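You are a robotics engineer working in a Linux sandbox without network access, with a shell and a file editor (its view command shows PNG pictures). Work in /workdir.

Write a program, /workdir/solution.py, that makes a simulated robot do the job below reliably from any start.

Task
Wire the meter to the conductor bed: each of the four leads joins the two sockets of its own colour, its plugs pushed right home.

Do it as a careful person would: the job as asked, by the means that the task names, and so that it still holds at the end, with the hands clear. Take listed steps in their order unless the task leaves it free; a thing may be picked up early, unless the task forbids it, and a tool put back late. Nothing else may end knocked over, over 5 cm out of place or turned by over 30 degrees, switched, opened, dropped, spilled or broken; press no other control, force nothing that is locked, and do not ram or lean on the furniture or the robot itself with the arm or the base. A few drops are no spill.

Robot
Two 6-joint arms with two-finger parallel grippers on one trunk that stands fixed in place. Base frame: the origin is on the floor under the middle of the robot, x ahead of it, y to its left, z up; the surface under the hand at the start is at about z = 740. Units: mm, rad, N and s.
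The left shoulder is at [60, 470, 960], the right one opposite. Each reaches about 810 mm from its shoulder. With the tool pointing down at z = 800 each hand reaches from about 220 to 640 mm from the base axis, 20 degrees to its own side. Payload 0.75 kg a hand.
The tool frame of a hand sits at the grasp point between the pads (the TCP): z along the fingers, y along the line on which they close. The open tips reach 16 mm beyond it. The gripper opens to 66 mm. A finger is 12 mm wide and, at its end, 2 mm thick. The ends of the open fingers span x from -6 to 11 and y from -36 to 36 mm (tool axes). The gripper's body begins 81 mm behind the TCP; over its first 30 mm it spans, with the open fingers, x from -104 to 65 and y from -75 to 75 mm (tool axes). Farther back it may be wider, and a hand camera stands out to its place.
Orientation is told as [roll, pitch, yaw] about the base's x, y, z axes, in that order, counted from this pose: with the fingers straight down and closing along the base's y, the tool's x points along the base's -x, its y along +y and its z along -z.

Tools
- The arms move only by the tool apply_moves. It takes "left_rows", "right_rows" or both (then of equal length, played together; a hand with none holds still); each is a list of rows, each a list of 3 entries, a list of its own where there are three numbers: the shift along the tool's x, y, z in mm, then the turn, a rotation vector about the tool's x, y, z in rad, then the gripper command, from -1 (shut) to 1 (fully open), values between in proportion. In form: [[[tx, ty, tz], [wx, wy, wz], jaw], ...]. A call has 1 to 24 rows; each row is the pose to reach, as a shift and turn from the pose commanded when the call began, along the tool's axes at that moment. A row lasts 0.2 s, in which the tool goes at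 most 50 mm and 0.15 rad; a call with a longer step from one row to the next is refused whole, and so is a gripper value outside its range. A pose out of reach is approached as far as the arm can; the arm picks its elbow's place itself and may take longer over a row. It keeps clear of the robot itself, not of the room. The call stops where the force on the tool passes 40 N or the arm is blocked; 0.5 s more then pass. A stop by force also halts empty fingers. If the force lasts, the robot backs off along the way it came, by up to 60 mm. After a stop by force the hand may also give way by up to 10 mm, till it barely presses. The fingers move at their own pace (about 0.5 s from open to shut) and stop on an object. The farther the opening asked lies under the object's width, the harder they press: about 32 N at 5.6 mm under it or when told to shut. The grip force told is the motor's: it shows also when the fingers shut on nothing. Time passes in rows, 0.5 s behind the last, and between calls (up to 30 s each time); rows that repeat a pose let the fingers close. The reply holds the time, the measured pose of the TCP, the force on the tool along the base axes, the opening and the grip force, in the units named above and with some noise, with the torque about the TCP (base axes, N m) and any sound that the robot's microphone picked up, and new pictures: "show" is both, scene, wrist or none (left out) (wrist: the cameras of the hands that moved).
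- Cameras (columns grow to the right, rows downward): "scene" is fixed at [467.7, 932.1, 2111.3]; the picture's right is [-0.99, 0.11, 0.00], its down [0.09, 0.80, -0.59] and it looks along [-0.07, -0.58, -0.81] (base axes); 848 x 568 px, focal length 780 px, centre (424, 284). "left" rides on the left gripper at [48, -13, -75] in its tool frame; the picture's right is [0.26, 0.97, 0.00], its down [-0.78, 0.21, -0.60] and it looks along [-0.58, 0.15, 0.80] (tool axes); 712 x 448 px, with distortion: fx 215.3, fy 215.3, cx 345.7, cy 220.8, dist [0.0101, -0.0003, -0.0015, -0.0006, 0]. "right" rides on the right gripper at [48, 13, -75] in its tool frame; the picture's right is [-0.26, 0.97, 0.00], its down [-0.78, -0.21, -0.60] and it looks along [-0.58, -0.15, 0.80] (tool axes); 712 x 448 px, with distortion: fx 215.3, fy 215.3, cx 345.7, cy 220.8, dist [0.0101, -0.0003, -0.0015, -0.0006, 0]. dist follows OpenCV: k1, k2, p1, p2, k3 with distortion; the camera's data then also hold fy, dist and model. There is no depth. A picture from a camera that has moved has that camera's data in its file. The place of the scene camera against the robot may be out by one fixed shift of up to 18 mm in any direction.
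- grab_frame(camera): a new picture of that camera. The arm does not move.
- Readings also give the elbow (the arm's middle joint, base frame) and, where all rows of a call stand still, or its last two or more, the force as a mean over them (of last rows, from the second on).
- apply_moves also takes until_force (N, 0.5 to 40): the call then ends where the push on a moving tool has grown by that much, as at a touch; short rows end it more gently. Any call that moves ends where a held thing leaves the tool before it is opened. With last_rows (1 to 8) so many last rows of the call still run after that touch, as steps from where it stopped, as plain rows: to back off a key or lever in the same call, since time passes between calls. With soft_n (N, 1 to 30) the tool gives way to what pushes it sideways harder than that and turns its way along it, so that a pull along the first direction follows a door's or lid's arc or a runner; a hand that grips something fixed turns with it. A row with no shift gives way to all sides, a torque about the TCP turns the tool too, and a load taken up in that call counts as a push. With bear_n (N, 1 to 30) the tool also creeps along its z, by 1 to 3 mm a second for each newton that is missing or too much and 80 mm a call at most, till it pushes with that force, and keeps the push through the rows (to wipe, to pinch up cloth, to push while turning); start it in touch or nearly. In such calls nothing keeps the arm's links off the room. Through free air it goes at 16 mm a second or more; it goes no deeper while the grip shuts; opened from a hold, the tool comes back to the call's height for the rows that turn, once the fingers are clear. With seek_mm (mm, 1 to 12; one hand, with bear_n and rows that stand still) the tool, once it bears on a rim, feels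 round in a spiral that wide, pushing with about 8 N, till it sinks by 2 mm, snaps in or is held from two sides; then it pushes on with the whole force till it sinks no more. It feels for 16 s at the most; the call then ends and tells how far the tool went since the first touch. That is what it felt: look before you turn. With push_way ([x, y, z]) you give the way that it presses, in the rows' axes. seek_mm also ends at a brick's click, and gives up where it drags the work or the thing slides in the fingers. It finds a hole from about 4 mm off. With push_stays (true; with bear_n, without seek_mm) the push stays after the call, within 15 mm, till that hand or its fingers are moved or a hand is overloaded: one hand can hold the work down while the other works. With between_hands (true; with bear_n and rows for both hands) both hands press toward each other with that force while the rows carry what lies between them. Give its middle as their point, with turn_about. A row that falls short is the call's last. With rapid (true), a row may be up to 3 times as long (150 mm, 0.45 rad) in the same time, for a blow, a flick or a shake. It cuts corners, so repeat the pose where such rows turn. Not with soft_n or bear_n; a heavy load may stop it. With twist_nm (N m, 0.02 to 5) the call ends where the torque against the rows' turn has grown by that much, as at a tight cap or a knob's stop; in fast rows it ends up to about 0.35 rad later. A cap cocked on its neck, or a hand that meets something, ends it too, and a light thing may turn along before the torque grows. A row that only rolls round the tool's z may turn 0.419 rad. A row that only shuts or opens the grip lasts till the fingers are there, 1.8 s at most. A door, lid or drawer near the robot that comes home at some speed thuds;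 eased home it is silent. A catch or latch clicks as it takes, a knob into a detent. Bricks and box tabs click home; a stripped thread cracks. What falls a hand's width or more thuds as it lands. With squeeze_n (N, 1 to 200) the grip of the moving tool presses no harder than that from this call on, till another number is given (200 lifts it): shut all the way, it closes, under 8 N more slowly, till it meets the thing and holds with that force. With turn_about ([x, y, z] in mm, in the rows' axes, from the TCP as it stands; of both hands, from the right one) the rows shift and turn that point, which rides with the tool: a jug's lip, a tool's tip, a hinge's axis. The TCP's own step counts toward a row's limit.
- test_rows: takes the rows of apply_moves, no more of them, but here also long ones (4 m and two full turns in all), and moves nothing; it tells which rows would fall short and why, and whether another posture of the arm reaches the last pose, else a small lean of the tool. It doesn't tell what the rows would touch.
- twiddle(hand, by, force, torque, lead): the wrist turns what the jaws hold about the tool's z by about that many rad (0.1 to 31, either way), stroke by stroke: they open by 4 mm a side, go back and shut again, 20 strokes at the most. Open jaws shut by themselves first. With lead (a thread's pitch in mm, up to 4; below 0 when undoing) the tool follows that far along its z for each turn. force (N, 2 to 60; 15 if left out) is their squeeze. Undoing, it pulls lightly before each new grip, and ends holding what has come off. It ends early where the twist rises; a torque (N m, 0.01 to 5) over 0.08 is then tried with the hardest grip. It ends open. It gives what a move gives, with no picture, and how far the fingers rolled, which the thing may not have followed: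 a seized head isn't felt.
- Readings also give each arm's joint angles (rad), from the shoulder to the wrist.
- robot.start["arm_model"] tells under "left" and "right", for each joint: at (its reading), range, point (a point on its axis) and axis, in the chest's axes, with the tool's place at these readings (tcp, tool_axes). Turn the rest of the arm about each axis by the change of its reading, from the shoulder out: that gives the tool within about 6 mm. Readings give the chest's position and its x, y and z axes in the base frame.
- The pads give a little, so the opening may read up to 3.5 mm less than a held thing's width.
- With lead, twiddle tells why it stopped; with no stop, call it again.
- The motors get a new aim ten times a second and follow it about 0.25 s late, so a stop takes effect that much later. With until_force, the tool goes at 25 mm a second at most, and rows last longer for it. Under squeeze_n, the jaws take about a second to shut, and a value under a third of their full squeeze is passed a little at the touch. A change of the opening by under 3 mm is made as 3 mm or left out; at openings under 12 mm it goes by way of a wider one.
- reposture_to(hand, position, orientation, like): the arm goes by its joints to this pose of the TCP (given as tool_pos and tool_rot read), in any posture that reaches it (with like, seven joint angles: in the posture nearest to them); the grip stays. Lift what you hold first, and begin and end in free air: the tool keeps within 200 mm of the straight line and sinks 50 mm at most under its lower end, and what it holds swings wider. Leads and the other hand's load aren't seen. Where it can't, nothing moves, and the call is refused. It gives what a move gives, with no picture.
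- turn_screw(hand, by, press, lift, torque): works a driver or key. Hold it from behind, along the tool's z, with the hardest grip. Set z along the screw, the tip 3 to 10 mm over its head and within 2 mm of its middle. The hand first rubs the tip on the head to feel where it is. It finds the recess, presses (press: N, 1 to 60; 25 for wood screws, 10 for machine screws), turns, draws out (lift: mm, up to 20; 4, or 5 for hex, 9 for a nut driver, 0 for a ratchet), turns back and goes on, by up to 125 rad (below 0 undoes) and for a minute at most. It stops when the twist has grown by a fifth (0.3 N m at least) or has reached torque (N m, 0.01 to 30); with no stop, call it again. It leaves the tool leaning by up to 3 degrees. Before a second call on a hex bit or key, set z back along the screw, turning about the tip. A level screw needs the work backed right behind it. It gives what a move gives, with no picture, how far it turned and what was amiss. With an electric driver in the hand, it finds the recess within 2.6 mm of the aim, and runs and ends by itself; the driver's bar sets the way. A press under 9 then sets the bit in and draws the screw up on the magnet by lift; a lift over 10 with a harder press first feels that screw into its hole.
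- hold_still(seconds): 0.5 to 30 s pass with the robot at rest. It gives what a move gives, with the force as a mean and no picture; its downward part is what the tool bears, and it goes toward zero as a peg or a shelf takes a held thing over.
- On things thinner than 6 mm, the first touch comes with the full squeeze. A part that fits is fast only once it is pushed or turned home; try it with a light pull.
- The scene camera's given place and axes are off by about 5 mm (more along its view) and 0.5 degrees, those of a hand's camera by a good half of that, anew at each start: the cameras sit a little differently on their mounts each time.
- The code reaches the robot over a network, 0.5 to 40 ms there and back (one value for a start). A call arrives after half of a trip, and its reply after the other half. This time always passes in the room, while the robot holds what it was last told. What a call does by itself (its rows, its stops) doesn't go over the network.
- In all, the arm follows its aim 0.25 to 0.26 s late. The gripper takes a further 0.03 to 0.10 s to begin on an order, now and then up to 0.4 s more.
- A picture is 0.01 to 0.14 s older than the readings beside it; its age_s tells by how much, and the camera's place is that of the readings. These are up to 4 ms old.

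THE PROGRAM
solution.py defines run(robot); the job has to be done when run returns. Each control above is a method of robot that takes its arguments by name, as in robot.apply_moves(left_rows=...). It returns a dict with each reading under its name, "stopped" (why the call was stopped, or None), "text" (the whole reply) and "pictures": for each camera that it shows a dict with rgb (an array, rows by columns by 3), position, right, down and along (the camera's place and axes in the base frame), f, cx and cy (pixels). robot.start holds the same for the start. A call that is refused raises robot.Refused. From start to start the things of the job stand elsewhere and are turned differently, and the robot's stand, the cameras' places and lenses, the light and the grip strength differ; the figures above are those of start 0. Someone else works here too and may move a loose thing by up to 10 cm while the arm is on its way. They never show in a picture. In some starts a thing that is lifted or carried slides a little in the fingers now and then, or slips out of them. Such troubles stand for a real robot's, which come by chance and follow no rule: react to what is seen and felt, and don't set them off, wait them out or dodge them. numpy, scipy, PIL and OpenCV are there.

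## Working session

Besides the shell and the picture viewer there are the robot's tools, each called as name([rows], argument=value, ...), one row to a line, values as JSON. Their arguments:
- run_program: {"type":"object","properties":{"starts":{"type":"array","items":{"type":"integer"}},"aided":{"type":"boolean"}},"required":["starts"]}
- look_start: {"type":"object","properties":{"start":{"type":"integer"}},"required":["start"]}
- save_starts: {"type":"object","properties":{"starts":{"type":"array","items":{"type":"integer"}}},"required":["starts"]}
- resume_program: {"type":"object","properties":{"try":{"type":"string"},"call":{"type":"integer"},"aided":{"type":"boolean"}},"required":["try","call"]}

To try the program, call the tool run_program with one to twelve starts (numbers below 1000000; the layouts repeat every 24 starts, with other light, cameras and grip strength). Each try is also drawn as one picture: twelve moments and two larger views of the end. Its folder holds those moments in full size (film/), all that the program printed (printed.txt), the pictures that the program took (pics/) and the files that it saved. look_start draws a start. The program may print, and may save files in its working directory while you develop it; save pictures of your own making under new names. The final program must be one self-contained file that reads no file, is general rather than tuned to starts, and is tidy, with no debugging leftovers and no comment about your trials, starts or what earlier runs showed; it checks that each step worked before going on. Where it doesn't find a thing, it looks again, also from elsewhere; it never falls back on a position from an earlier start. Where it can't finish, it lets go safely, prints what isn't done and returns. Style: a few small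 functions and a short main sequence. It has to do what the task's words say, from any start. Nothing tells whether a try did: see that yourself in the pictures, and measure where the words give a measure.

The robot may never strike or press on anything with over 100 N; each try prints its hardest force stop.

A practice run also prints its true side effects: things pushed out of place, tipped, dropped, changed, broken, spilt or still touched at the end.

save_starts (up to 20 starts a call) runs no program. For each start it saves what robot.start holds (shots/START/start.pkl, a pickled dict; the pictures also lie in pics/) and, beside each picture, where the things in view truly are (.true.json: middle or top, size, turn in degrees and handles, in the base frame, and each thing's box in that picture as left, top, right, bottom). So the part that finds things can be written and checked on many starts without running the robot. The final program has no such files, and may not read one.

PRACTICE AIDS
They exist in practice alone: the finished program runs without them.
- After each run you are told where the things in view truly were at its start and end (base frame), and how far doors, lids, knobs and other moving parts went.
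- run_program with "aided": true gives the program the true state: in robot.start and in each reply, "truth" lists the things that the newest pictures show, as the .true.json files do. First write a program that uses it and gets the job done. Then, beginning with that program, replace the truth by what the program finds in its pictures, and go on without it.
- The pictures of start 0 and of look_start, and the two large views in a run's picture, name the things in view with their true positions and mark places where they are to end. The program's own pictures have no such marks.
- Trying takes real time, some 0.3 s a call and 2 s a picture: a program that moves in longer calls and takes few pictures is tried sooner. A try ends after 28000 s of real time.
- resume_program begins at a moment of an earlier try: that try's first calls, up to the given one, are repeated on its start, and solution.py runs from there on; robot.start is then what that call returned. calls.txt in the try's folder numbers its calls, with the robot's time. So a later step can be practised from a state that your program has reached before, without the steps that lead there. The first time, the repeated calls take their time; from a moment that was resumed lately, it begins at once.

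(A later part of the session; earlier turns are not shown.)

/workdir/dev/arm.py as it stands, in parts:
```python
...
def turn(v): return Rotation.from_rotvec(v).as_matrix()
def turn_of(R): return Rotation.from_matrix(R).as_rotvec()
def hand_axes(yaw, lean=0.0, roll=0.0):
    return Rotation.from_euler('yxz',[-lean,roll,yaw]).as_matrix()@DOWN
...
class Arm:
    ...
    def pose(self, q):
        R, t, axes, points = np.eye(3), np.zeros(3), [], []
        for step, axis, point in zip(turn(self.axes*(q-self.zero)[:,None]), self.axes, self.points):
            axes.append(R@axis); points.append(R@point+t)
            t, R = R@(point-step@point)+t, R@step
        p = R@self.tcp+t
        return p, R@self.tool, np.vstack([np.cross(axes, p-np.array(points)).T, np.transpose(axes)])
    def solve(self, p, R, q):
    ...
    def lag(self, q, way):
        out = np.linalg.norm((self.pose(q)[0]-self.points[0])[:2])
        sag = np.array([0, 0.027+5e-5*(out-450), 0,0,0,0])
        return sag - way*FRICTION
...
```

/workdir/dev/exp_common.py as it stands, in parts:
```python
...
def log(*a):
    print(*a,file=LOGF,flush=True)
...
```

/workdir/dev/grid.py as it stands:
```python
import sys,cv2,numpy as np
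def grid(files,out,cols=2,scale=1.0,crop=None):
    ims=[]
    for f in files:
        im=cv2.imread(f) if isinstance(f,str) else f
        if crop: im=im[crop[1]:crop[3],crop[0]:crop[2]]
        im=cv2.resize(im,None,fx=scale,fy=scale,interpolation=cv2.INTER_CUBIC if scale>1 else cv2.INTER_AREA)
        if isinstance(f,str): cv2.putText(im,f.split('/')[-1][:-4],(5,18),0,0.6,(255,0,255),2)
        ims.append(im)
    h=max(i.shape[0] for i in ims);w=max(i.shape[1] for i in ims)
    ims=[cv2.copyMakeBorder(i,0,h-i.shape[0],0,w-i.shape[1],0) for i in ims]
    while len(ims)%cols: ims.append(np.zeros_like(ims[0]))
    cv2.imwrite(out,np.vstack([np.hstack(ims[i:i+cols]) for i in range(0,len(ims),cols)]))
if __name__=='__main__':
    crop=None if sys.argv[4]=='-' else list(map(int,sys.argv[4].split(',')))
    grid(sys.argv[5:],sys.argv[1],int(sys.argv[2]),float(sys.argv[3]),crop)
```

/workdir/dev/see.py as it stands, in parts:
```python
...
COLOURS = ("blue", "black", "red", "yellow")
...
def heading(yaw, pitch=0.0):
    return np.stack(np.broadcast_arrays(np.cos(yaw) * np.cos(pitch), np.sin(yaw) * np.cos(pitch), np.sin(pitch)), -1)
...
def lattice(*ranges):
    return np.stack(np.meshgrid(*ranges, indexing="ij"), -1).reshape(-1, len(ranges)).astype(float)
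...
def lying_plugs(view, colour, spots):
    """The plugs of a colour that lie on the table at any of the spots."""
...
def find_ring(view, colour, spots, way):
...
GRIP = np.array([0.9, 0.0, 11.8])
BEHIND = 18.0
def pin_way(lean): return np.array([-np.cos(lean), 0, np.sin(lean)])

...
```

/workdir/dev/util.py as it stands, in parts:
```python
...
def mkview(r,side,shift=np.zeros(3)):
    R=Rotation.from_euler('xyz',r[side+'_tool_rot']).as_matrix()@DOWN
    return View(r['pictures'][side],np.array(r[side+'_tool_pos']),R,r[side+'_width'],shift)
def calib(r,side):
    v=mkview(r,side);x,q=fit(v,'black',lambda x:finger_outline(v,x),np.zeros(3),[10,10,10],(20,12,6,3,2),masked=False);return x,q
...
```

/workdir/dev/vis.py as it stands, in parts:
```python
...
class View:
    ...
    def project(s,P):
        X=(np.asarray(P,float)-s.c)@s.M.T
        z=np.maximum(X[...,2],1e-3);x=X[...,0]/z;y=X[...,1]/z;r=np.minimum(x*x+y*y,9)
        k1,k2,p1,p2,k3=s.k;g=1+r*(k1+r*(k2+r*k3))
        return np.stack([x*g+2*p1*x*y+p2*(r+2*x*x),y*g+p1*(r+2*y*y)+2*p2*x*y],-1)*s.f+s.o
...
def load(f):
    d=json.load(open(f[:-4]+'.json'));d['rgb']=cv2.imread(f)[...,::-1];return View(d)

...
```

run_program(starts=[0], aided=true)

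```text
start 0: the program ran to its end; ended at 237 s after 82 calls; force stops 10, the hardest at 40 N; side effects: ohm red lead b is still touched; picture: runs/012_start0/film.png
truly, at the start (base frame, mm): blue meter lead middle [406.0, 169.0, 743.0]; blue banana plug middle [389.0, 11.0, 746.0], turned 97.0 degrees; blue banana plug middle [443.0, 14.0, 746.0], turned 143.0 degrees; red meter lead middle [227.0, 230.0, 743.0]; red banana plug middle [222.0, 70.0, 746.0], turned 69.0 degrees; red banana plug middle [276.0, 78.0, 746.0], turned 88.0 degrees; black meter lead middle [337.0, -324.0, 744.0]; black banana plug middle [412.0, -182.0, 746.0], turned 54.0 degrees; black banana plug middle [453.0, -215.0, 746.0], turned -171.0 degrees; yellow meter lead middle [335.0, -230.0, 744.0]; yellow banana plug middle [249.0, -94.0, 746.0], turned -153.0 degrees; yellow banana plug middle [300.0, -77.0, 746.0], turned -158.0 degrees
truly, at the end (base frame, mm): blue meter lead middle [407.0, 168.0, 743.0]; blue banana plug middle [389.0, 11.0, 746.0], turned 97.0 degrees; blue banana plug middle [403.0, 14.0, 746.0], turned 164.0 degrees; red meter lead middle [349.0, 180.0, 744.0]; red banana plug middle [476.0, 75.0, 774.0], turned 173.0 degrees; black meter lead middle [337.0, -324.0, 744.0]; black banana plug middle [412.0, -182.0, 746.0], turned 54.0 degrees; black banana plug middle [453.0, -215.0, 746.0], turned -171.0 degrees; yellow meter lead middle [335.0, -230.0, 744.0]; yellow banana plug middle [249.0, -94.0, 746.0], turned -153.0 degrees; yellow banana plug middle [300.0, -77.0, 746.0], turned -158.0 degrees
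```

```bash
cd /workdir && d=$(ls -d runs/*|tail -1); sed -e 's/ T \[[^]]*\]//; s/ w 11.4 None \[\]//; s/(\[2[012].\.0, [67].\.0, 746.0\], 90), //; s/\.0,/,/g; s/ring \[.*tip-ring/tip-ring/' $d/log.txt | tail -n +12 | cut -c1-260
```

```text
== off (0, 0)
gap12 held [11.77  0.44 -0.56  0.01 -0.01] [0.96 0.76] tip-ring [-13.56   0.73  -0.14] way [ 1.   -0.01 -0.06] [([484, 76, 785.0], 88)]
    pre [([498, 76, 785.0], 88)] p [490.9  78.8 797.1] F [-9.1, 9.5, 1.2]
    seek 3.5 [([513, 75, 781.0], 92)] p [506.5  76.9 792.7] F [-4.4, 3.4, 1.6] w 11.4 stopped in row 3 (left hand): it sank and bears again, or is held from two sides; the commanded pose is now the measured one ['the left tool went since the first touch: [7.8,
['the left tool went since the first touch: [7.8, -0.9, -2.1]', 'stopped in row 3 (left hand): it sank and bears again, or is held from two sides; the commanded pose is now the measured one']
    still [([513, 75, 781.0], 92)] p [506.5  76.9 792.8] F [-3.5, 3.4, 1.4]
back [-0.85  1.12 -4.91]
== off (0, 3)
gap12 held [11.57  0.06  0.22 -0.07  0.  ] [0.96 0.7 ] tip-ring [-15.08  -1.02   5.45] way [1.   0.02 0.02] [([484, 74, 788.0], 94)]
    pre [([498, 74, 786.0], 94)] p [490.4  77.3 796.7] F [-9.4, 8.2, 1.7]
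    seek 13.0 [([501, 67, 785.0], 93)] p [496.1  69.6 795.8] F [5.6, -6.1, 0.3] w 11.4 stopped in row 3 (left hand): the force on the tool passed its limit at 40 N (the readings are from after the stop); the commanded pose is now the measured one ['the left to
['the left tool went since the first touch: [2.2, -3.8, 1.4]', 'stops so far: 1, the hardest at 40 N', 'stopped in row 3 (left hand): the force on the tool passed its limit at 40 N (the readings are from after the stop); the commanded pose is now the measured 
    still [([501, 67, 785.0], 93)] p [496.1  69.4 795.7] F [4.6, -5.4, -0.4]
back [ 0.3   2.35 -5.01]
== off (0, -3)
gap12 held [10.78  0.12  0.48 -0.11  0.  ] [1.   0.78] tip-ring [-15.15   0.37   3.04] way [1.   0.03 0.07] [([484, 75, 785.0], 98)]
    pre [([500, 75, 780.0], 98)] p [493.8  78.  790.5] F [-9.2, 8.4, 1.9]
    seek 6.1 [([513, 75, 781.0], 91)] p [508.9  76.4 792.4] F [7.7, -6.6, 3.9] w 11.4 stopped in row 3 (left hand): the force on the tool passed its limit at 40 N (the readings are from after the stop); the commanded pose is now the measured one ['the left too
['the left tool went since the first touch: [10.3, -0.3, 3.1]', 'stops so far: 2, the hardest at 40 N', 'stopped in row 3 (left hand): the force on the tool passed its limit at 40 N (the readings are from after the stop); the commanded pose is now the measured
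    still [([513, 75, 781.0], 92)] p [508.8  76.5 792.4] F [6.2, -6.6, 3.9]
back [-0.11  1.12 -5.43]
== off (3, 0)
gap12 held [10.05  0.06  0.97 -0.08  0.  ] [1.   0.81] tip-ring [-13.73  -0.54   0.86] way [1.   0.02 0.03] [([485, 75, 784.0], 96)]
    pre [([498, 78, 784.0], 96)] p [493.4  80.5 794.9] F [-9.1, 8.2, 2.4]
    seek 7.5 [([507, 74, 778.0], 101)] p [503.3  76.4 787.6] F [5.6, -5.6, 4.2] w 11.4 stopped in row 3 (left hand): the force on the tool passed its limit at 40 N (the readings are from after the stop); the commanded pose is now the measured one ['the left to
['the left tool went since the first touch: [2.8, -1.2, -3.0]', 'stops so far: 3, the hardest at 40 N', 'stopped in row 3 (left hand): the force on the tool passed its limit at 40 N (the readings are from after the stop); the commanded pose is now the measured
    still [([507, 74, 778.0], 101)] p [503.3  76.4 787.6] F [6, -6.1, 2.9]
back [-2.14  0.95 -4.05]
== off (-3, 0)
gap12 held [ 9.19  0.13  1.17 -0.17  0.  ] [1.   0.76] tip-ring [-14.16  -1.01   4.09] way [0.99 0.03 0.12] [([484, 74, 785.0], 102)]
    pre [([499, 72, 780.0], 102)] p [495.  75. 790.] F [-8.5, 8.6, 2.9]
    seek 13.0 [([509, 63, 775.0], 140)] p [510.7  64.9 783. ] F [-0.8, 0.4, 1.6] w 11.4 stopped in row 3 (left hand): the force on the tool passed its limit at 40 N (the readings are from after the stop); the commanded pose is now the measured one ['the left t
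['the left tool went since the first touch: [13.2, -5.3, -4.2]', 'stops so far: 4, the hardest at 40 N', 'stopped in row 3 (left hand): the force on the tool passed its limit at 40 N (the readings are from after the stop); the commanded pose is now the measure
    still [([509, 63, 775.0], 140)] p [510.7  64.8 783. ] F [2.5, -2.5, 1.3]
back [ 0.33  2.74 -3.82]
== off (0, 5)
gap12 held [ 7.3   0.8   0.07 -0.83  0.03] [1.   0.93] tip-ring [-23.69   2.26  12.81] way [0.71 0.16 0.69] [([478, 74, 783.0], 143)]
    pre [([502, 71, 777.0], 141)] p [503.2  73.1 784.9] F [-10.1, 8, 3.6]
    seek 12.4 [([510, 65, 776.0], 144)] p [512.2  66.6 784.3] F [-3.1, 2.6, -0.9] w 11.4 stopped in row 3 (left hand): the force on the tool passed its limit at 40 N (the readings are from after the stop); the commanded pose is now the measured one ['the left 
['the left tool went since the first touch: [1.4, -3.6, 1.2]', 'stops so far: 5, the hardest at 40 N', 'stopped in row 3 (left hand): the force on the tool passed its limit at 40 N (the readings are from after the stop); the commanded pose is now the measured 
    still [([510, 65, 776.0], 144)] p [512.1  66.7 784.4] F [-6.5, 6, 1.1]
back [6.19 2.26 3.16]
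== off (0, -5)
gap12 held [ 6.63  1.12 -0.04 -0.71  0.03] [1.   0.93] tip-ring [-16.6   -3.55  -4.24] way [0.79 0.13 0.59] [([482, 69, 769.0], 139)]
    pre [([494, 68, 765.0], 129)] p [496.   70.4 772.9] F [-5.8, 3.9, 5.6]
    seek 8.2 [([507, 58, 765.0], 133)] p [512.5  59.9 770.9] F [6.6, -6.9, 2.8] w 11.2 stopped in row 3 (left hand): the force on the tool passed its limit at 40 N (the readings are from after the stop); the commanded pose is now the measured one ['the left to
['the left tool went since the first touch: [4.5, -8.4, -0.8]', 'stops so far: 6, the hardest at 40 N', 'stopped in row 3 (left hand): the force on the tool passed its limit at 40 N (the readings are from after the stop); the commanded pose is now the measured
    still [([507, 58, 765.0], 133)] p [512.5  59.9 771. ] F [5, -6.2, 2.2] w 11.2 None []
back [-0.86  2.32 -4.65]
== off (4, 0)
gap12 held [ 3.93  1.34  2.68 -0.56  0.04] [1.   0.93] tip-ring [-15.75  -1.62   0.11] way [0.87 0.14 0.48] [([481, 71, 776.0], 135)]
    pre [([497, 76, 777.0], 139)] p [501.8  77.9 783.7] F [-8.6, 8.7, 1.9] w 11.2 None []
    seek 6.9 [([509, 68, 773.0], 143)] p [515.1  69.9 779.3] F [4.5, -3.8, 1.3] w 11.2 stopped in row 3 (left hand): the force on the tool passed its limit at 40 N (the readings are from after the stop); the commanded pose is now the measured one ['the left to
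['the left tool went since the first touch: [-0.1, -4.3, -1.1]', 'stops so far: 7, the hardest at 40 N', 'stopped in row 3 (left hand): the force on the tool passed its limit at 40 N (the readings are from after the stop); the commanded pose is now the measure
    still [([510, 68, 773.0], 143)] p [515.2  69.9 779.3] F [4.3, -4.5, 2.1] w 11.2 None []
back [ 0.83  3.42 -3.48]
== off (-4, 0)
gap12 held [ 4.99  1.19  0.98 -0.67  0.04] [0.85 0.91] tip-ring [-15.22  -0.75   1.77] way [0.81 0.15 0.57] [([482, 71, 777.0], 142)]
    pre [([497, 68, 776.0], 142)] p [502.1  69.4 782.9] F [-8.9, 9.8, 2.5] w 11.2 None []
    seek 6.7 [([510, 60, 772.0], 142)] p [515.3  61.6 778.5] F [5.6, -4.6, 1.8] w 11.2 stopped in row 3 (left hand): the force on the tool passed its limit at 40 N (the readings are from after the stop); the commanded pose is now the measured one ['the left to
['the left tool went since the first touch: [-0.7, -3.6, -1.5]', 'stops so far: 8, the hardest at 40 N', 'stopped in row 3 (left hand): the force on the tool passed its limit at 40 N (the readings are from after the stop); the commanded pose is now the measure
    still [([510, 60, 772.0], 142)] p [515.3  61.6 778.5] F [3.9, -4.7, 0.3] w 11.2 None []
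back [ 1.56  2.32 -2.88]
== off (3, 3)
gap12 held [ 4.61  1.27  1.34 -0.69  0.04] [0.85 0.93] tip-ring [-16.45  -1.69   2.02] way [0.8  0.15 0.58] [([481, 70, 777.0], 142)]
    pre [([497, 74, 777.0], 141)] p [502.1  76.3 784. ] F [-9.4, 9.7, 2.3] w 11.2 None []
    seek 6.5 [([510, 67, 772.0], 142)] p [515.1  68.8 779.2] F [4.9, -3.7, 1.4] w 11.2 stopped in row 3 (left hand): the force on the tool passed its limit at 40 N (the readings are from after the stop); the commanded pose is now the measured one ['the left to
['the left tool went since the first touch: [-0.4, -3.5, -1.3]', 'stops so far: 9, the hardest at 40 N', 'stopped in row 3 (left hand): the force on the tool passed its limit at 40 N (the readings are from after the stop); the commanded pose is now the measure
    still [([510, 67, 772.0], 142)] p [515.2  68.7 779.1] F [7.2, -7, 1.6] w 11.2 None []
back [ 3.42  1.84 -1.09]
== off (-3, -3)
gap12 held [ 3.64  1.13  2.12 -0.79  0.03] [0.86 0.93] tip-ring [-19.85  -3.3    1.38] way [0.73 0.15 0.66] [([480, 69, 773.0], 144)]
    pre [([498, 66, 770.0], 138)] p [503.6  68.6 777.2] F [-10.8, 9.1, 4.3] w 11.2 None []
    seek 17.9 [([506, 70, 768.0], 133)] p [512.3  70.9 774.6] F [-35.6, 12.2, 0.0] w 11.2 None ['the left tool went since the first touch: [-1.5, 4.2, -0.4]']
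['the left tool went since the first touch: [-1.5, 4.2, -0.4]', 'stops so far: 9, the hardest at 40 N']
    still [([506, 70, 768.0], 133)] p [512.4  70.8 774.6] F [-33.9, 11.2, 1.6] w 11.2 None []
back [36.11 33.16  2.62]
== off (-3, 3)
gap12 held [ 3.4   1.34  2.62 -0.71  0.03] [0.89 0.8 ] tip-ring [23.95  2.4  -5.77] way [0.77 0.15 0.61] [([499, 85, 776.0], 144)]
    pre [([501, 73, 777.0], 144)] p [506.9  74.9 784.1] F [-9.9, 9.8, 2.2] w 11.2 None []
    seek 6.4 [([509, 65, 771.0], 143)] p [515.5  66.5 778. ] F [9.8, -9.6, 0.0] w 11.2 stopped in row 3 (left hand): the force on the tool passed its limit at 40 N (the readings are from after the stop); the commanded pose is now the measured one ['the left to
['the left tool went since the first touch: [-1.5, -3.7, -3.8]', 'stops so far: 10, the hardest at 40 N', 'stopped in row 3 (left hand): the force on the tool passed its limit at 40 N (the readings are from after the stop); the commanded pose is now the measur
    still [([509, 65, 771.0], 142)] p [515.5  66.7 778. ] F [9.8, -9.5, -1.6] w 11.2 None []
back [2.37 3.38 0.04]
```

```bash
cd /workdir
cat > dev/t7.py <<'E'
for f in('arm','see','util'): exec(open(f'dev/{f}.py').read())
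from multiprocessing import Pool
def one(st):
    out=[]
    S=pickle.load(open(f'shots/{st}/start.pkl','rb'));L=pickle.load(open(f'runs/008_start{st}/log.pkl','rb'))
    T={}
    for side,r in L:
        for t in r['truth']:
            if 'plug' in t['name']: T[(t['name'].split()[0],tuple(t['centre']))]=1
    sh={s:calib(S,s)[0] for s in('left','right')};rings=[]
    for k,(side,r) in list(enumerate(L))+[(-1,('left',S)),(-2,('right',S))]:
        v=mkview(r,side,sh[side])
        for c in COLOURS:
            for p in lying_plugs(v,c,lattice(np.arange(195,540,2),np.arange(-450,450,2),[746.5])):
                at=p.at-8*p.way;pr=v.eye+(at-v.eye)*(746.5-v.eye[2])/(at[2]-v.eye[2])
                tr=min((np.array(t[1]) for t in T if t[0]==c),key=lambda t:np.linalg.norm(t-pr))
                out.append((st,k,c,p.quality,at,pr,tr,p.way))
            if k%6 in(2,3,4) and k>=0:
              for lo,hi in((-420,-140),(-140,140),(140,420)):
                g=find_ring(v,c,lattice([490,520,550],np.arange(lo,hi,2),np.arange(755,816,2)),heading(0))
                if g and g.quality[1]>0.35: rings.append((st,k,c,g.at,g.way,g.quality,v.swell))
    return out,rings,list(T)
with Pool(2) as P: R=P.map(one,range(12))
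pickle.dump(R,open('view/t7.pkl','wb'))
E
time OMP_NUM_THREADS=1 python3 dev/t7.py; cat > dev/t8.py <<'E'
import pickle,numpy as np
np.set_printoptions(precision=2,suppress=True,linewidth=200)
R=pickle.load(open('view/t7.pkl','rb'))
P=[p for o,_,_ in R for p in o]
print(len(P))
for c in('blue','black','red','yellow'):
    Q=[p for p in P if p[2]==c];e=np.array([np.linalg.norm(p[5]-p[6]) for p in Q]);q=np.array([p[3] for p in Q])
    print(c,len(Q),'hist q0',np.histogram(q[:,0],np.arange(0,1.11,.1))[0],'err good',np.percentile(e[q[:,0]>.7],[50,90,100]))
for p in P:
    e=np.linalg.norm(p[5]-p[6])
    if (p[3][0]>.55 and e>35) or (p[3][0]<.7 and p[3][1]>.75): print(p[0],p[1],p[2],p[3],p[4].round(),p[6],round(e))
for st,(o,rings,T) in enumerate(R):
    G=[r for r in rings if r[5][0]>.8 and r[1]%6>2];ys=np.array([r[3][1] for r in G]);xs=np.array([r[3][0] for r in G]);i=np.argsort(ys)
    d=sorted((round(np.interp(t[1][1],ys[i],xs[i])-t[1][0]),t[0],t[1][:2]) for t in T)
    print(st,d[:2],'z',np.array([r[3][2] for r in G]).round(),'bad',[(r[1],r[2],r[3].round(),r[5]) for r in rings if r[5][0]<.8 and r[5][1]>.6])
E
python3 dev/t8.py
```

```text
674
blue 196 hist q0 [ 1  1  0  2  5  2  4 18 70  7 86] err good [12.75 24.52 39.56]
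black 273 hist q0 [ 0  2 29 38 28 20 16 42 55  8 35] err good [ 13.04  26.13 295.7 ]
red 104 hist q0 [ 0  0  1  2  6  3  4 13 23  9 43] err good [11.2  22.4  32.17]
yellow 101 hist q0 [ 0  0  0  0  2  3  4  6 36  1 49] err good [10.65 20.4  32.25]
0 7 blue [0.81 0.99] [461.  49. 744.] [443.  14. 746.] 36
0 11 black [0.23 0.77] [173. -35. 719.] [ 412. -182.  746.] 248
1 0 black [0.79 1.  ] [ 458. -126.  732.] [ 397. -116.  746.] 49
1 1 black [0.64 0.94] [ 445. -121.  751.] [ 397. -116.  746.] 53
1 5 yellow [0.7  0.81] [251. -22. 754.] [247.  13. 746.] 44
1 7 black [0.66 0.88] [ 357. -160.  746.] [ 353. -148.  746.] 13
1 8 yellow [0.55 0.68] [540. 125. 756.] [299.  -1. 746.] 291
1 10 black [0.43 0.88] [ 463. -293.  776.] [ 353. -148.  746.] 267
1 10 red [0.58 0.74] [561. 219. 737.] [295. 134. 746.] 260
1 11 black [0.62 0.58] [496. -12. 768.] [ 397. -116.  746.] 181
1 -1 black [0.77 0.65] [535. 158. 709.] [ 397. -116.  746.] 296
1 -1 black [0.6  0.64] [540.  81. 723.] [ 397. -116.  746.] 237
1 -2 black [0.55 0.61] [ 466. -166.  742.] [ 397. -116.  746.] 83
2 0 black [0.72 0.87] [ 357. -117.  728.] [ 360. -130.  746.] 37
2 1 black [0.7  0.99] [ 425. -113.  721.] [ 412. -119.  746.] 36
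2 -1 black [0.64 0.98] [ 411. -125.  711.] [ 412. -119.  746.] 26
3 1 black [0.55 0.63] [485. 343. 742.] [369.   9. 746.] 349
3 4 black [0.54 0.78] [421. -16. 750.] [418. -15. 746.] 5
3 4 red [0.62 0.99] [414. 213. 725.] [393. 189. 746.] 12
3 4 red [0.5  0.83] [376. 179. 737.] [393. 189. 746.] 27
4 0 black [0.69 0.77] [ 376. -104.  737.] [ 372. -124.  746.] 31
4 1 black [0.57 0.84] [ 431. -118.  742.] [ 424. -112.  746.] 4
5 10 black [0.21 0.75] [ 517. -435.  745.] [ 384. -197.  746.] 268
5 11 black [0.61 0.55] [207.  95. 754.] [ 384. -197.  746.] 356
5 11 red [0.7  0.84] [322. -14. 748.] [318. -22. 746.] 10
6 5 yellow [0.62 0.86] [ 225. -102.  729.] [ 242. -107.  746.] 35
6 6 red [0.51 0.82] [395. 132. 746.] [395. 166. 746.] 34
6 8 black [0.36 0.85] [480. -78. 742.] [454. -33. 746.] 52
6 9 black [0.66 0.79] [475. -57. 742.] [454. -33. 746.] 36
6 10 black [0.28 0.78] [ 529. -422.  746.] [412. -67. 746.] 372
7 5 black [0.71 0.59] [227. -85. 759.] [ 398. -127.  746.] 182
7 10 blue [0.67 0.8 ] [439.  86. 747.] [431.  86. 746.] 8
7 10 black [0.68 0.95] [ 394. -135.  739.] [ 398. -127.  746.] 7
7 10 black [0.57 0.65] [ 552. -418.  730.] [ 451. -137.  746.] 250
8 1 black [0.26 0.8 ] [ 454. -145.  720.] [ 454. -164.  746.] 55
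8 4 black [0.55 0.97] [ 530. -177.  720.] [ 505. -144.  746.] 9
8 10 black [0.68 1.  ] [ 464. -181.  748.] [ 454. -164.  746.] 22
9 7 blue [0.68 1.  ] [480. 163. 739.] [450. 162. 746.] 25
9 8 blue [0.72 0.93] [518. 133. 754.] [492. 128. 746.] 39
9 8 black [0.49 0.79] [485.  12. 745.] [460.  12. 746.] 23
9 8 black [0.38 0.77] [ 565. -201.  718.] [414. -16. 746.] 212
9 10 black [0.57 0.95] [474.   6. 741.] [460.  12. 746.] 13
9 -1 blue [0.81 0.84] [424. 147. 724.] [450. 162. 746.] 39
9 -1 blue [0.81 0.83] [466. 112. 726.] [492. 128. 746.] 40
9 -1 black [0.62 0.56] [486. 163. 764.] [460.  12. 746.] 159
10 11 black [0.57 0.9 ] [387. -94. 753.] [391. -90. 746.] 2
10 -1 black [0.64 0.58] [504. 197. 785.] [433. -56. 746.] 282
11 6 red [0.68 1.  ] [325.  71. 742.] [316.  63. 746.] 8
11 10 black [0.68 1.  ] [ 413. -184.  741.] [ 407. -174.  746.] 5
0 [(70, 'black', (453.0, -215.0)), (78, 'blue', (443.0, 14.0))] z [782. 785. 783. 784. 788. 786. 791. 789.] bad []
1 [(71, 'black', (397.0, -116.0)), (82, 'blue', (396.0, 105.0))] z [778. 779. 776. 783. 779. 785. 790. 786.] bad []
2 [(85, 'blue', (444.0, 35.0)), (109, 'black', (412.0, -119.0))] z [770. 783. 768. 778. 783. 780. 782. 782. 784. 784.] bad []
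3 [(4, 'blue', (502.0, 172.0)), (50, 'blue', (460.0, 128.0))] z [775. 783. 777. 758. 779. 766. 783. 789. 791. 791.] bad []
4 [(94, 'blue', (432.0, -45.0)), (98, 'black', (424.0, -112.0))] z [786. 788. 781. 771. 777. 783. 784. 782.] bad [(10, 'yellow', array([538., 198., 768.]), array([0.62, 0.66]))]
5 [(27, 'blue', (491.0, 152.0)), (76, 'blue', (441.0, 132.0))] z [789. 790. 782. 781. 771. 778. 782.] bad []
6 [(79, 'black', (454.0, -33.0)), (109, 'black', (412.0, -67.0))] z [781. 790. 779. 791. 789. 776. 772. 775. 778. 776. 788. 771.] bad []
7 [(68, 'black', (451.0, -137.0)), (88, 'blue', (431.0, 86.0))] z [785. 786. 785. 785. 783. 781. 782. 770. 781.] bad []
8 [(19, 'black', (505.0, -144.0)), (70, 'black', (454.0, -164.0))] z [783. 780. 782. 780. 781. 775. 786. 767. 782. 784.] bad []
9 [(19, 'blue', (492.0, 128.0)), (58, 'blue', (450.0, 162.0))] z [777. 770. 758. 773. 765. 784. 785. 785. 785.] bad []
10 [(85, 'black', (433.0, -56.0)), (128, 'black', (391.0, -90.0))] z [780. 785. 770. 783. 785. 783. 789. 790. 793. 792.] bad []
11 [(8, 'blue', (510.0, 103.0)), (52, 'blue', (465.0, 73.0))] z [787. 787. 785. 785. 785. 785.] bad [(3, 'blue', array([471., 134., 777.]), array([0.38, 0.68]))]
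real	1m26.066s
user	2m40.168s
sys	0m1.428s
```

```bash
cd /workdir && python3 - <<'E'
import sys;sys.path.insert(0,'dev')
from grid import grid
import glob
F=[]
for st,side in((3,'left'),(11,'left'),(9,'left'),(8,'right')):
    f=sorted(glob.glob(f'runs/008_start{st}/pics/*{side}.png'));F+=[f[2],f[6]]
grid(F,'view/a.png',2,1)
E
```

```text
(no output)
```

View /workdir/view/a.png

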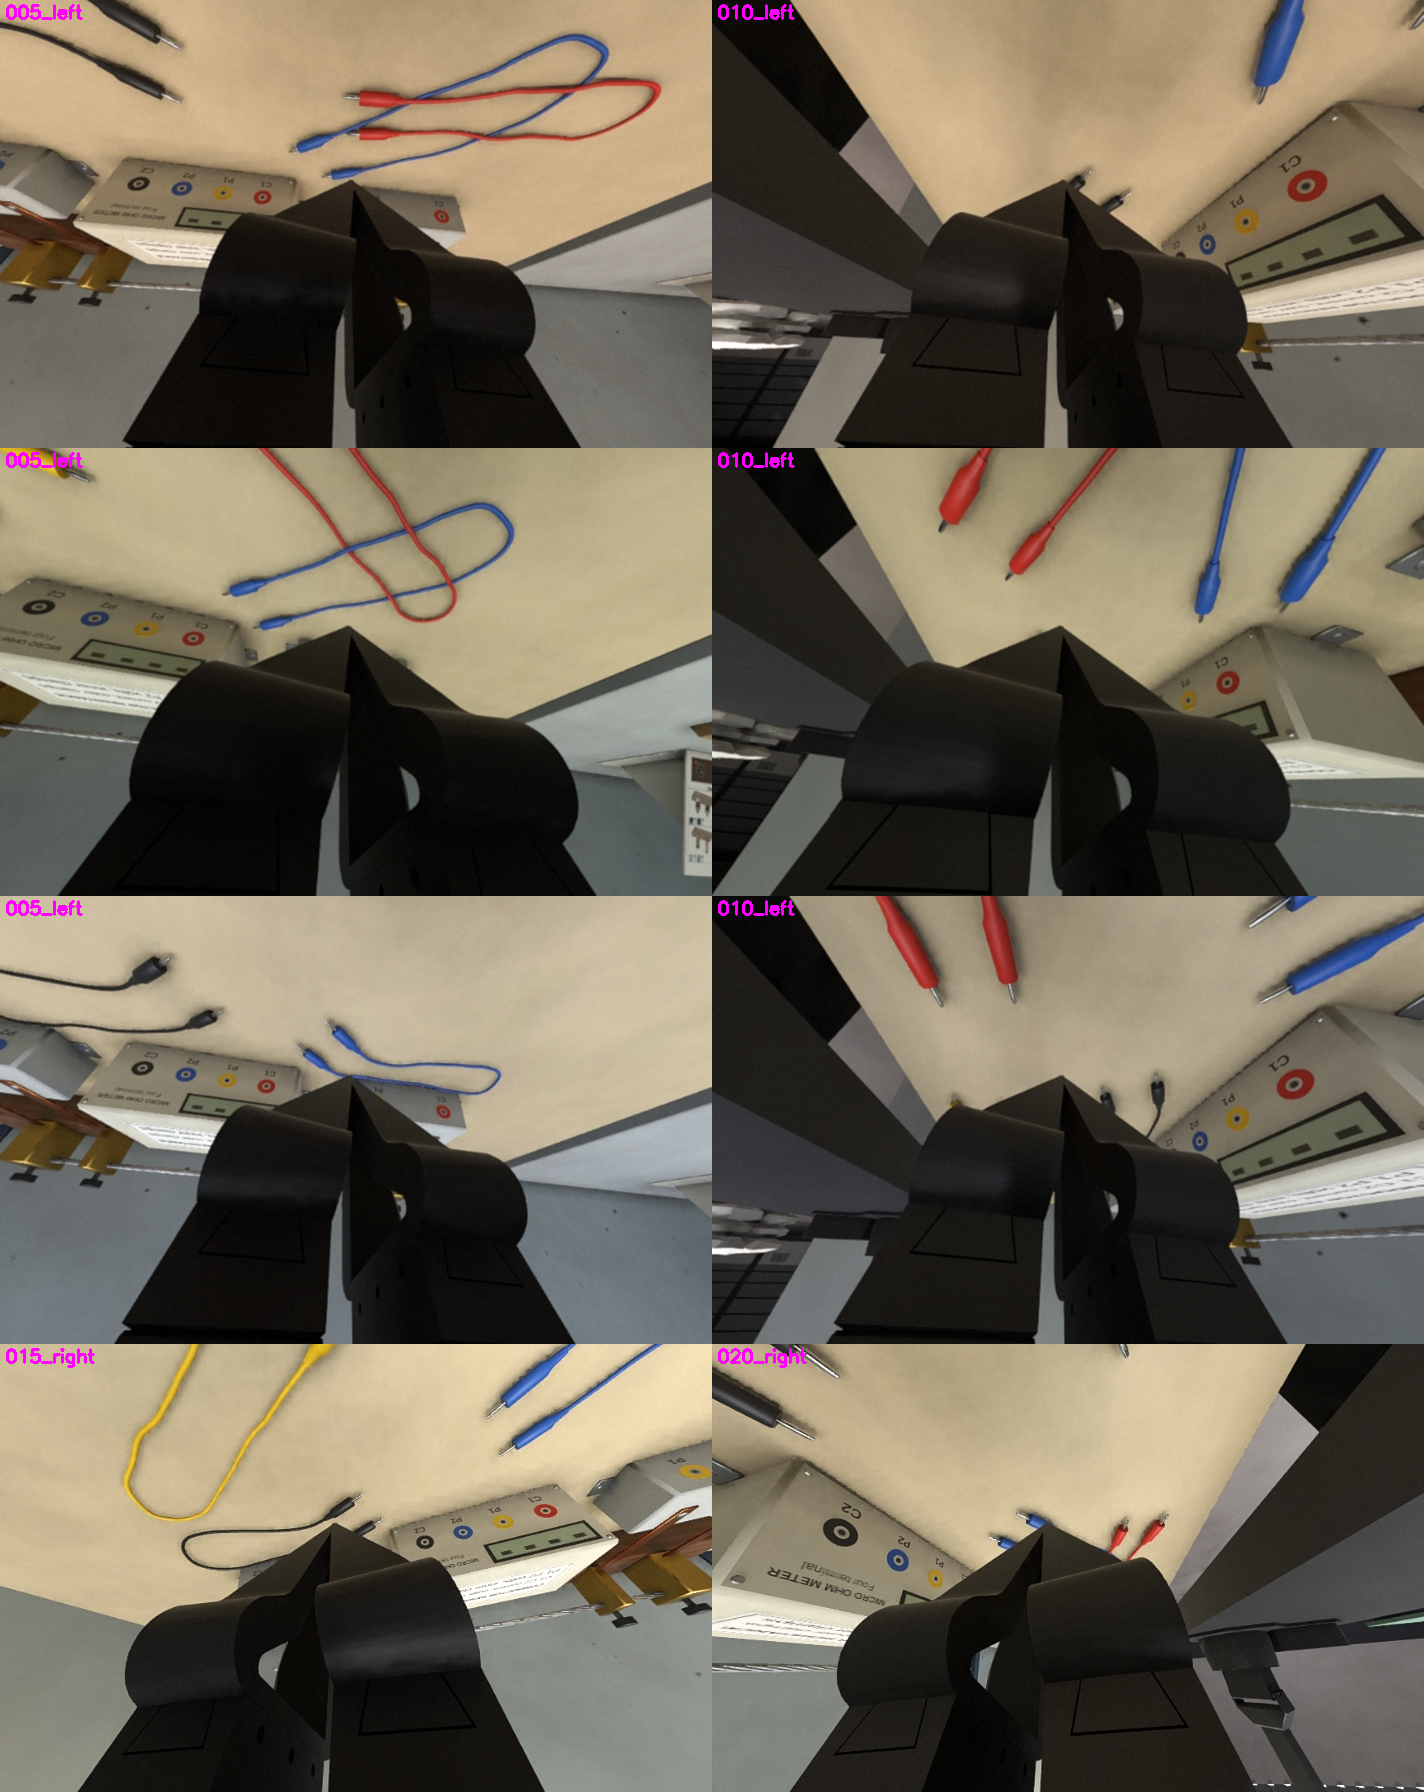

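```bash
cd /workdir && cat > dev/t9.py <<'E'
import sys;sys.path.insert(0,'dev')
from vis import *
from grid import grid
import pickle
np.set_printoptions(precision=1,suppress=True)
S=pickle.load(open('shots/0/start.pkl','rb'));v=View(S['pictures']['scene'])
w=load('runs/008_start0/pics/010_left.png');u=load('runs/008_start0/pics/004_left.png')
ims=[]
for V in(v,w):
    im=np.clip((V.rgb/255)**.6*255,0,255)[...,::-1].astype(np.uint8).copy()
    for (x,z),c in zip([(180,880),(180,910),(195,740),(150,880),(150,850)],[(0,0,255),(0,255,0),(255,0,0),(0,255,255),(255,0,255)]):
        P=np.array([[x,y,z] for y in range(-600,601,20)],float);P=P[(P-V.c)@V.M[2]>20]
        for q in V.project(P): cv2.circle(im,tuple(q.round().astype(int).tolist()),2,c,-1)
    ims.append(im)
grid(ims,'view/a.png',2,1)
print(S['arm_model']['left'])
E
python3 dev/t9.py
```

```text
{'at': [0.88453, 0.17191, 0.0, 1.44182, 0.00122, 1.54182, 0.88069], 'range': [[-3.05433, 3.05433], [-1.81514, 1.22173], [0.0, 0.0], [0.03491, 3.10669], [-3.05433, 3.05433], [-1.8326, 2.19911], [-3.05433, 3.05433]], 'point': [[60.0, 470.0, -48.0], [60.0, 470.0, 0.0], [60.0, 470.0, 0.0], [129.7, 384.9, 285.4], [256.3, 230.3, 276.8], [319.6, 153.0, 272.5], [318.6, 154.1, 167.8]], 'axis': [[0.0, 0.0, -1.0], [0.7737, 0.6336, 0.0], [0.0, 0.0, 0.0], [0.7737, 0.6336, 0.0], [-0.633, 0.7729, 0.0429], [0.7736, 0.6336, -0.0012], [0.0097, -0.01, 0.9999]], 'slides': [False, False, False, False, False, False, False], 'tcp': [317.7, 155.0, 72.8], 'tool_axes': [[-1.0, 0.0031, 0.009], [0.0032, 0.9999, 0.01], [-0.0089, 0.01, -0.9999]]}
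```

View /workdir/view/a.png

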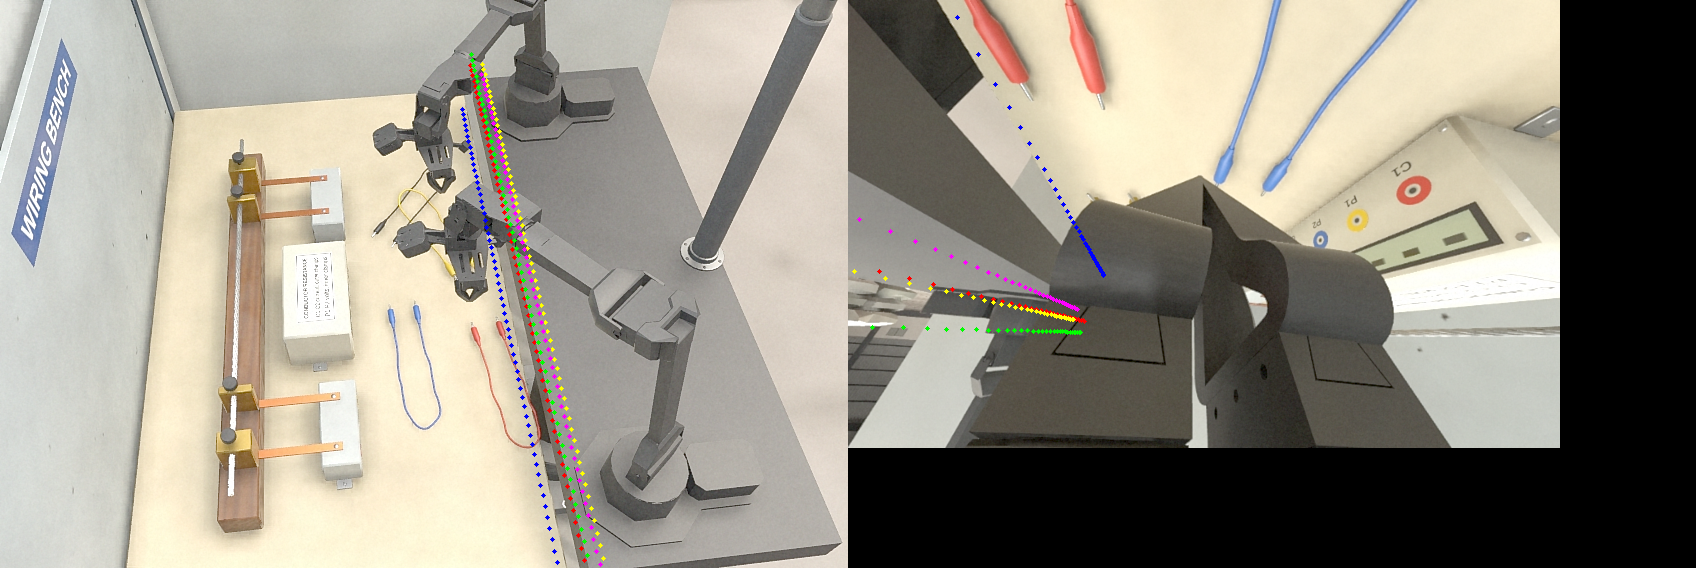

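```bash
cd /workdir
cat > dev/t10.py <<'E'
for f in('arm','see','util'): exec(open(f'dev/{f}.py').read())
class Rb: start=pickle.load(open('shots/0/start.pkl','rb'))
a=Arm(Rb,'left');L=np.radians(22)
for x in(505,545):
  for y in(350,240,80,30,-16,-40,-65):
    print('x,y',x,y)
    for roll in(10,0,-10,-20,-30):
        R=hand_axes(0,L,np.radians(roll));p=np.array([x,y,782])-R@(GRIP+BEHIND*pin_way(L))
        q=a.q
        for k in np.linspace(.2,1,5): q,m=a.solve(a.p+(p-a.p)*k,turn(turn_of(R@a.R.T)*k)@a.R,q)
        J=a.pose(q)[2];s=np.linalg.svd(J*np.array([1,1,1,200,200,200])[:,None])[1][-1]
        print(f'   {roll}: {q[2]:.2f} {q[3]:.2f} {q[4]:.2f} m{m:.0f} s{s:.0f}',end=' |')
    print()
E
python3 dev/t10.py
```

```text
x,y 505 350
   10: 1.98 -0.66 0.51 m0 s48 |   0: 2.03 -0.36 0.35 m0 s36 |   -10: 2.07 0.26 0.26 m0 s27 |   -20: 2.10 0.98 0.32 m0 s27 |   -30: 2.11 1.34 0.47 m0 s37 |
x,y 505 240
   10: 1.72 -0.58 0.70 m0 s67 |   0: 1.81 -0.43 0.51 m0 s52 |   -10: 1.89 -0.13 0.33 m0 s36 |   -20: 1.96 0.59 0.23 m0 s22 |   -30: 2.01 1.38 0.31 m0 s25 |
x,y 505 80
   10: 1.07 -0.46 1.08 m0 s64 |   0: 1.25 -0.38 0.85 m0 s71 |   -10: 1.41 -0.27 0.62 m0 s63 |   -20: 1.53 -0.06 0.40 m0 s42 |   -30: 1.64 0.54 0.23 m0 s22 |
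x,y 505 30
   10: 0.67 -0.43 1.28 m0 s39 |   0: 0.96 -0.36 1.00 m0 s58 |   -10: 1.17 -0.27 0.74 m0 s67 |   -20: 1.33 -0.12 0.50 m0 s53 |   -30: 1.46 0.25 0.29 m0 s30 |
x,y 505 -16
   10: 0.10 -0.40 1.56 m70 s9 |   0: 0.51 -0.33 1.23 m0 s26 |   -10: 0.88 -0.26 0.90 m0 s53 |   -20: 1.10 -0.14 0.62 m0 s64 |   -30: 1.26 0.09 0.38 m0 s40 |
x,y 505 -40
   10: 0.40 -0.40 1.42 m116 s18 |   0: 0.18 -0.31 1.39 m74 s1 |   -10: 0.65 -0.25 1.01 m0 s38 |   -20: 0.95 -0.15 0.70 m0 s59 |   -30: 1.14 0.03 0.44 m0 s47 |
x,y 505 -65
   10: 0.33 -0.39 1.46 m142 s12 |   0: 0.03 -0.31 1.46 m91 s14 |   -10: 0.03 -0.22 1.46 m130 s14 |   -20: 0.74 -0.15 0.81 m0 s46 |   -30: 0.99 -0.01 0.52 m0 s55 |
x,y 545 350
   10: 1.81 -0.57 0.56 m0 s54 |   0: 1.86 -0.28 0.42 m0 s44 |   -10: 1.90 0.23 0.34 m0 s36 |   -20: 1.93 0.80 0.38 m0 s34 |   -30: 1.94 1.18 0.50 m0 s41 |
x,y 545 240
   10: 1.56 -0.53 0.75 m0 s70 |   0: 1.65 -0.36 0.57 m0 s58 |   -10: 1.73 -0.06 0.41 m0 s44 |   -20: 1.80 0.49 0.32 m0 s31 |   -30: 1.85 1.14 0.36 m0 s30 |
x,y 545 80
   10: 0.83 -0.43 1.17 m0 s50 |   0: 1.05 -0.34 0.92 m0 s63 |   -10: 1.23 -0.21 0.69 m0 s68 |   -20: 1.37 0.01 0.48 m0 s52 |   -30: 1.48 0.49 0.32 m0 s31 |
x,y 545 30
   10: 0.03 -0.40 1.63 m131 s14 |   0: 0.69 -0.32 1.11 m0 s40 |   -10: 0.96 -0.22 0.83 m0 s59 |   -20: 1.15 -0.05 0.59 m0 s63 |   -30: 1.29 0.27 0.38 m0 s40 |
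x,y 545 -16
   10: 0.33 -0.39 1.42 m140 s12 |   0: 0.14 -0.29 1.39 m73 s5 |   -10: 0.55 -0.21 1.04 m0 s30 |   -20: 0.87 -0.09 0.73 m0 s55 |   -30: 1.07 0.14 0.48 m0 s51 |
x,y 545 -40
   10: 0.33 -0.38 1.43 m143 s12 |   0: 0.03 -0.29 1.44 m97 s14 |   -10: 0.03 -0.19 1.37 m139 s15 |   -20: 0.67 -0.10 0.84 m0 s40 |   -30: 0.92 0.09 0.55 m0 s57 |
x,y 545 -65
   10: 0.06 -0.37 1.56 m132 s12 |   0: 0.33 -0.30 1.30 m145 s12 |   -10: 0.03 -0.20 1.31 m78 s15 |   -20: 0.39 -0.10 0.98 m80 s17 |   -30: 0.73 0.05 0.65 m0 s47 |
```

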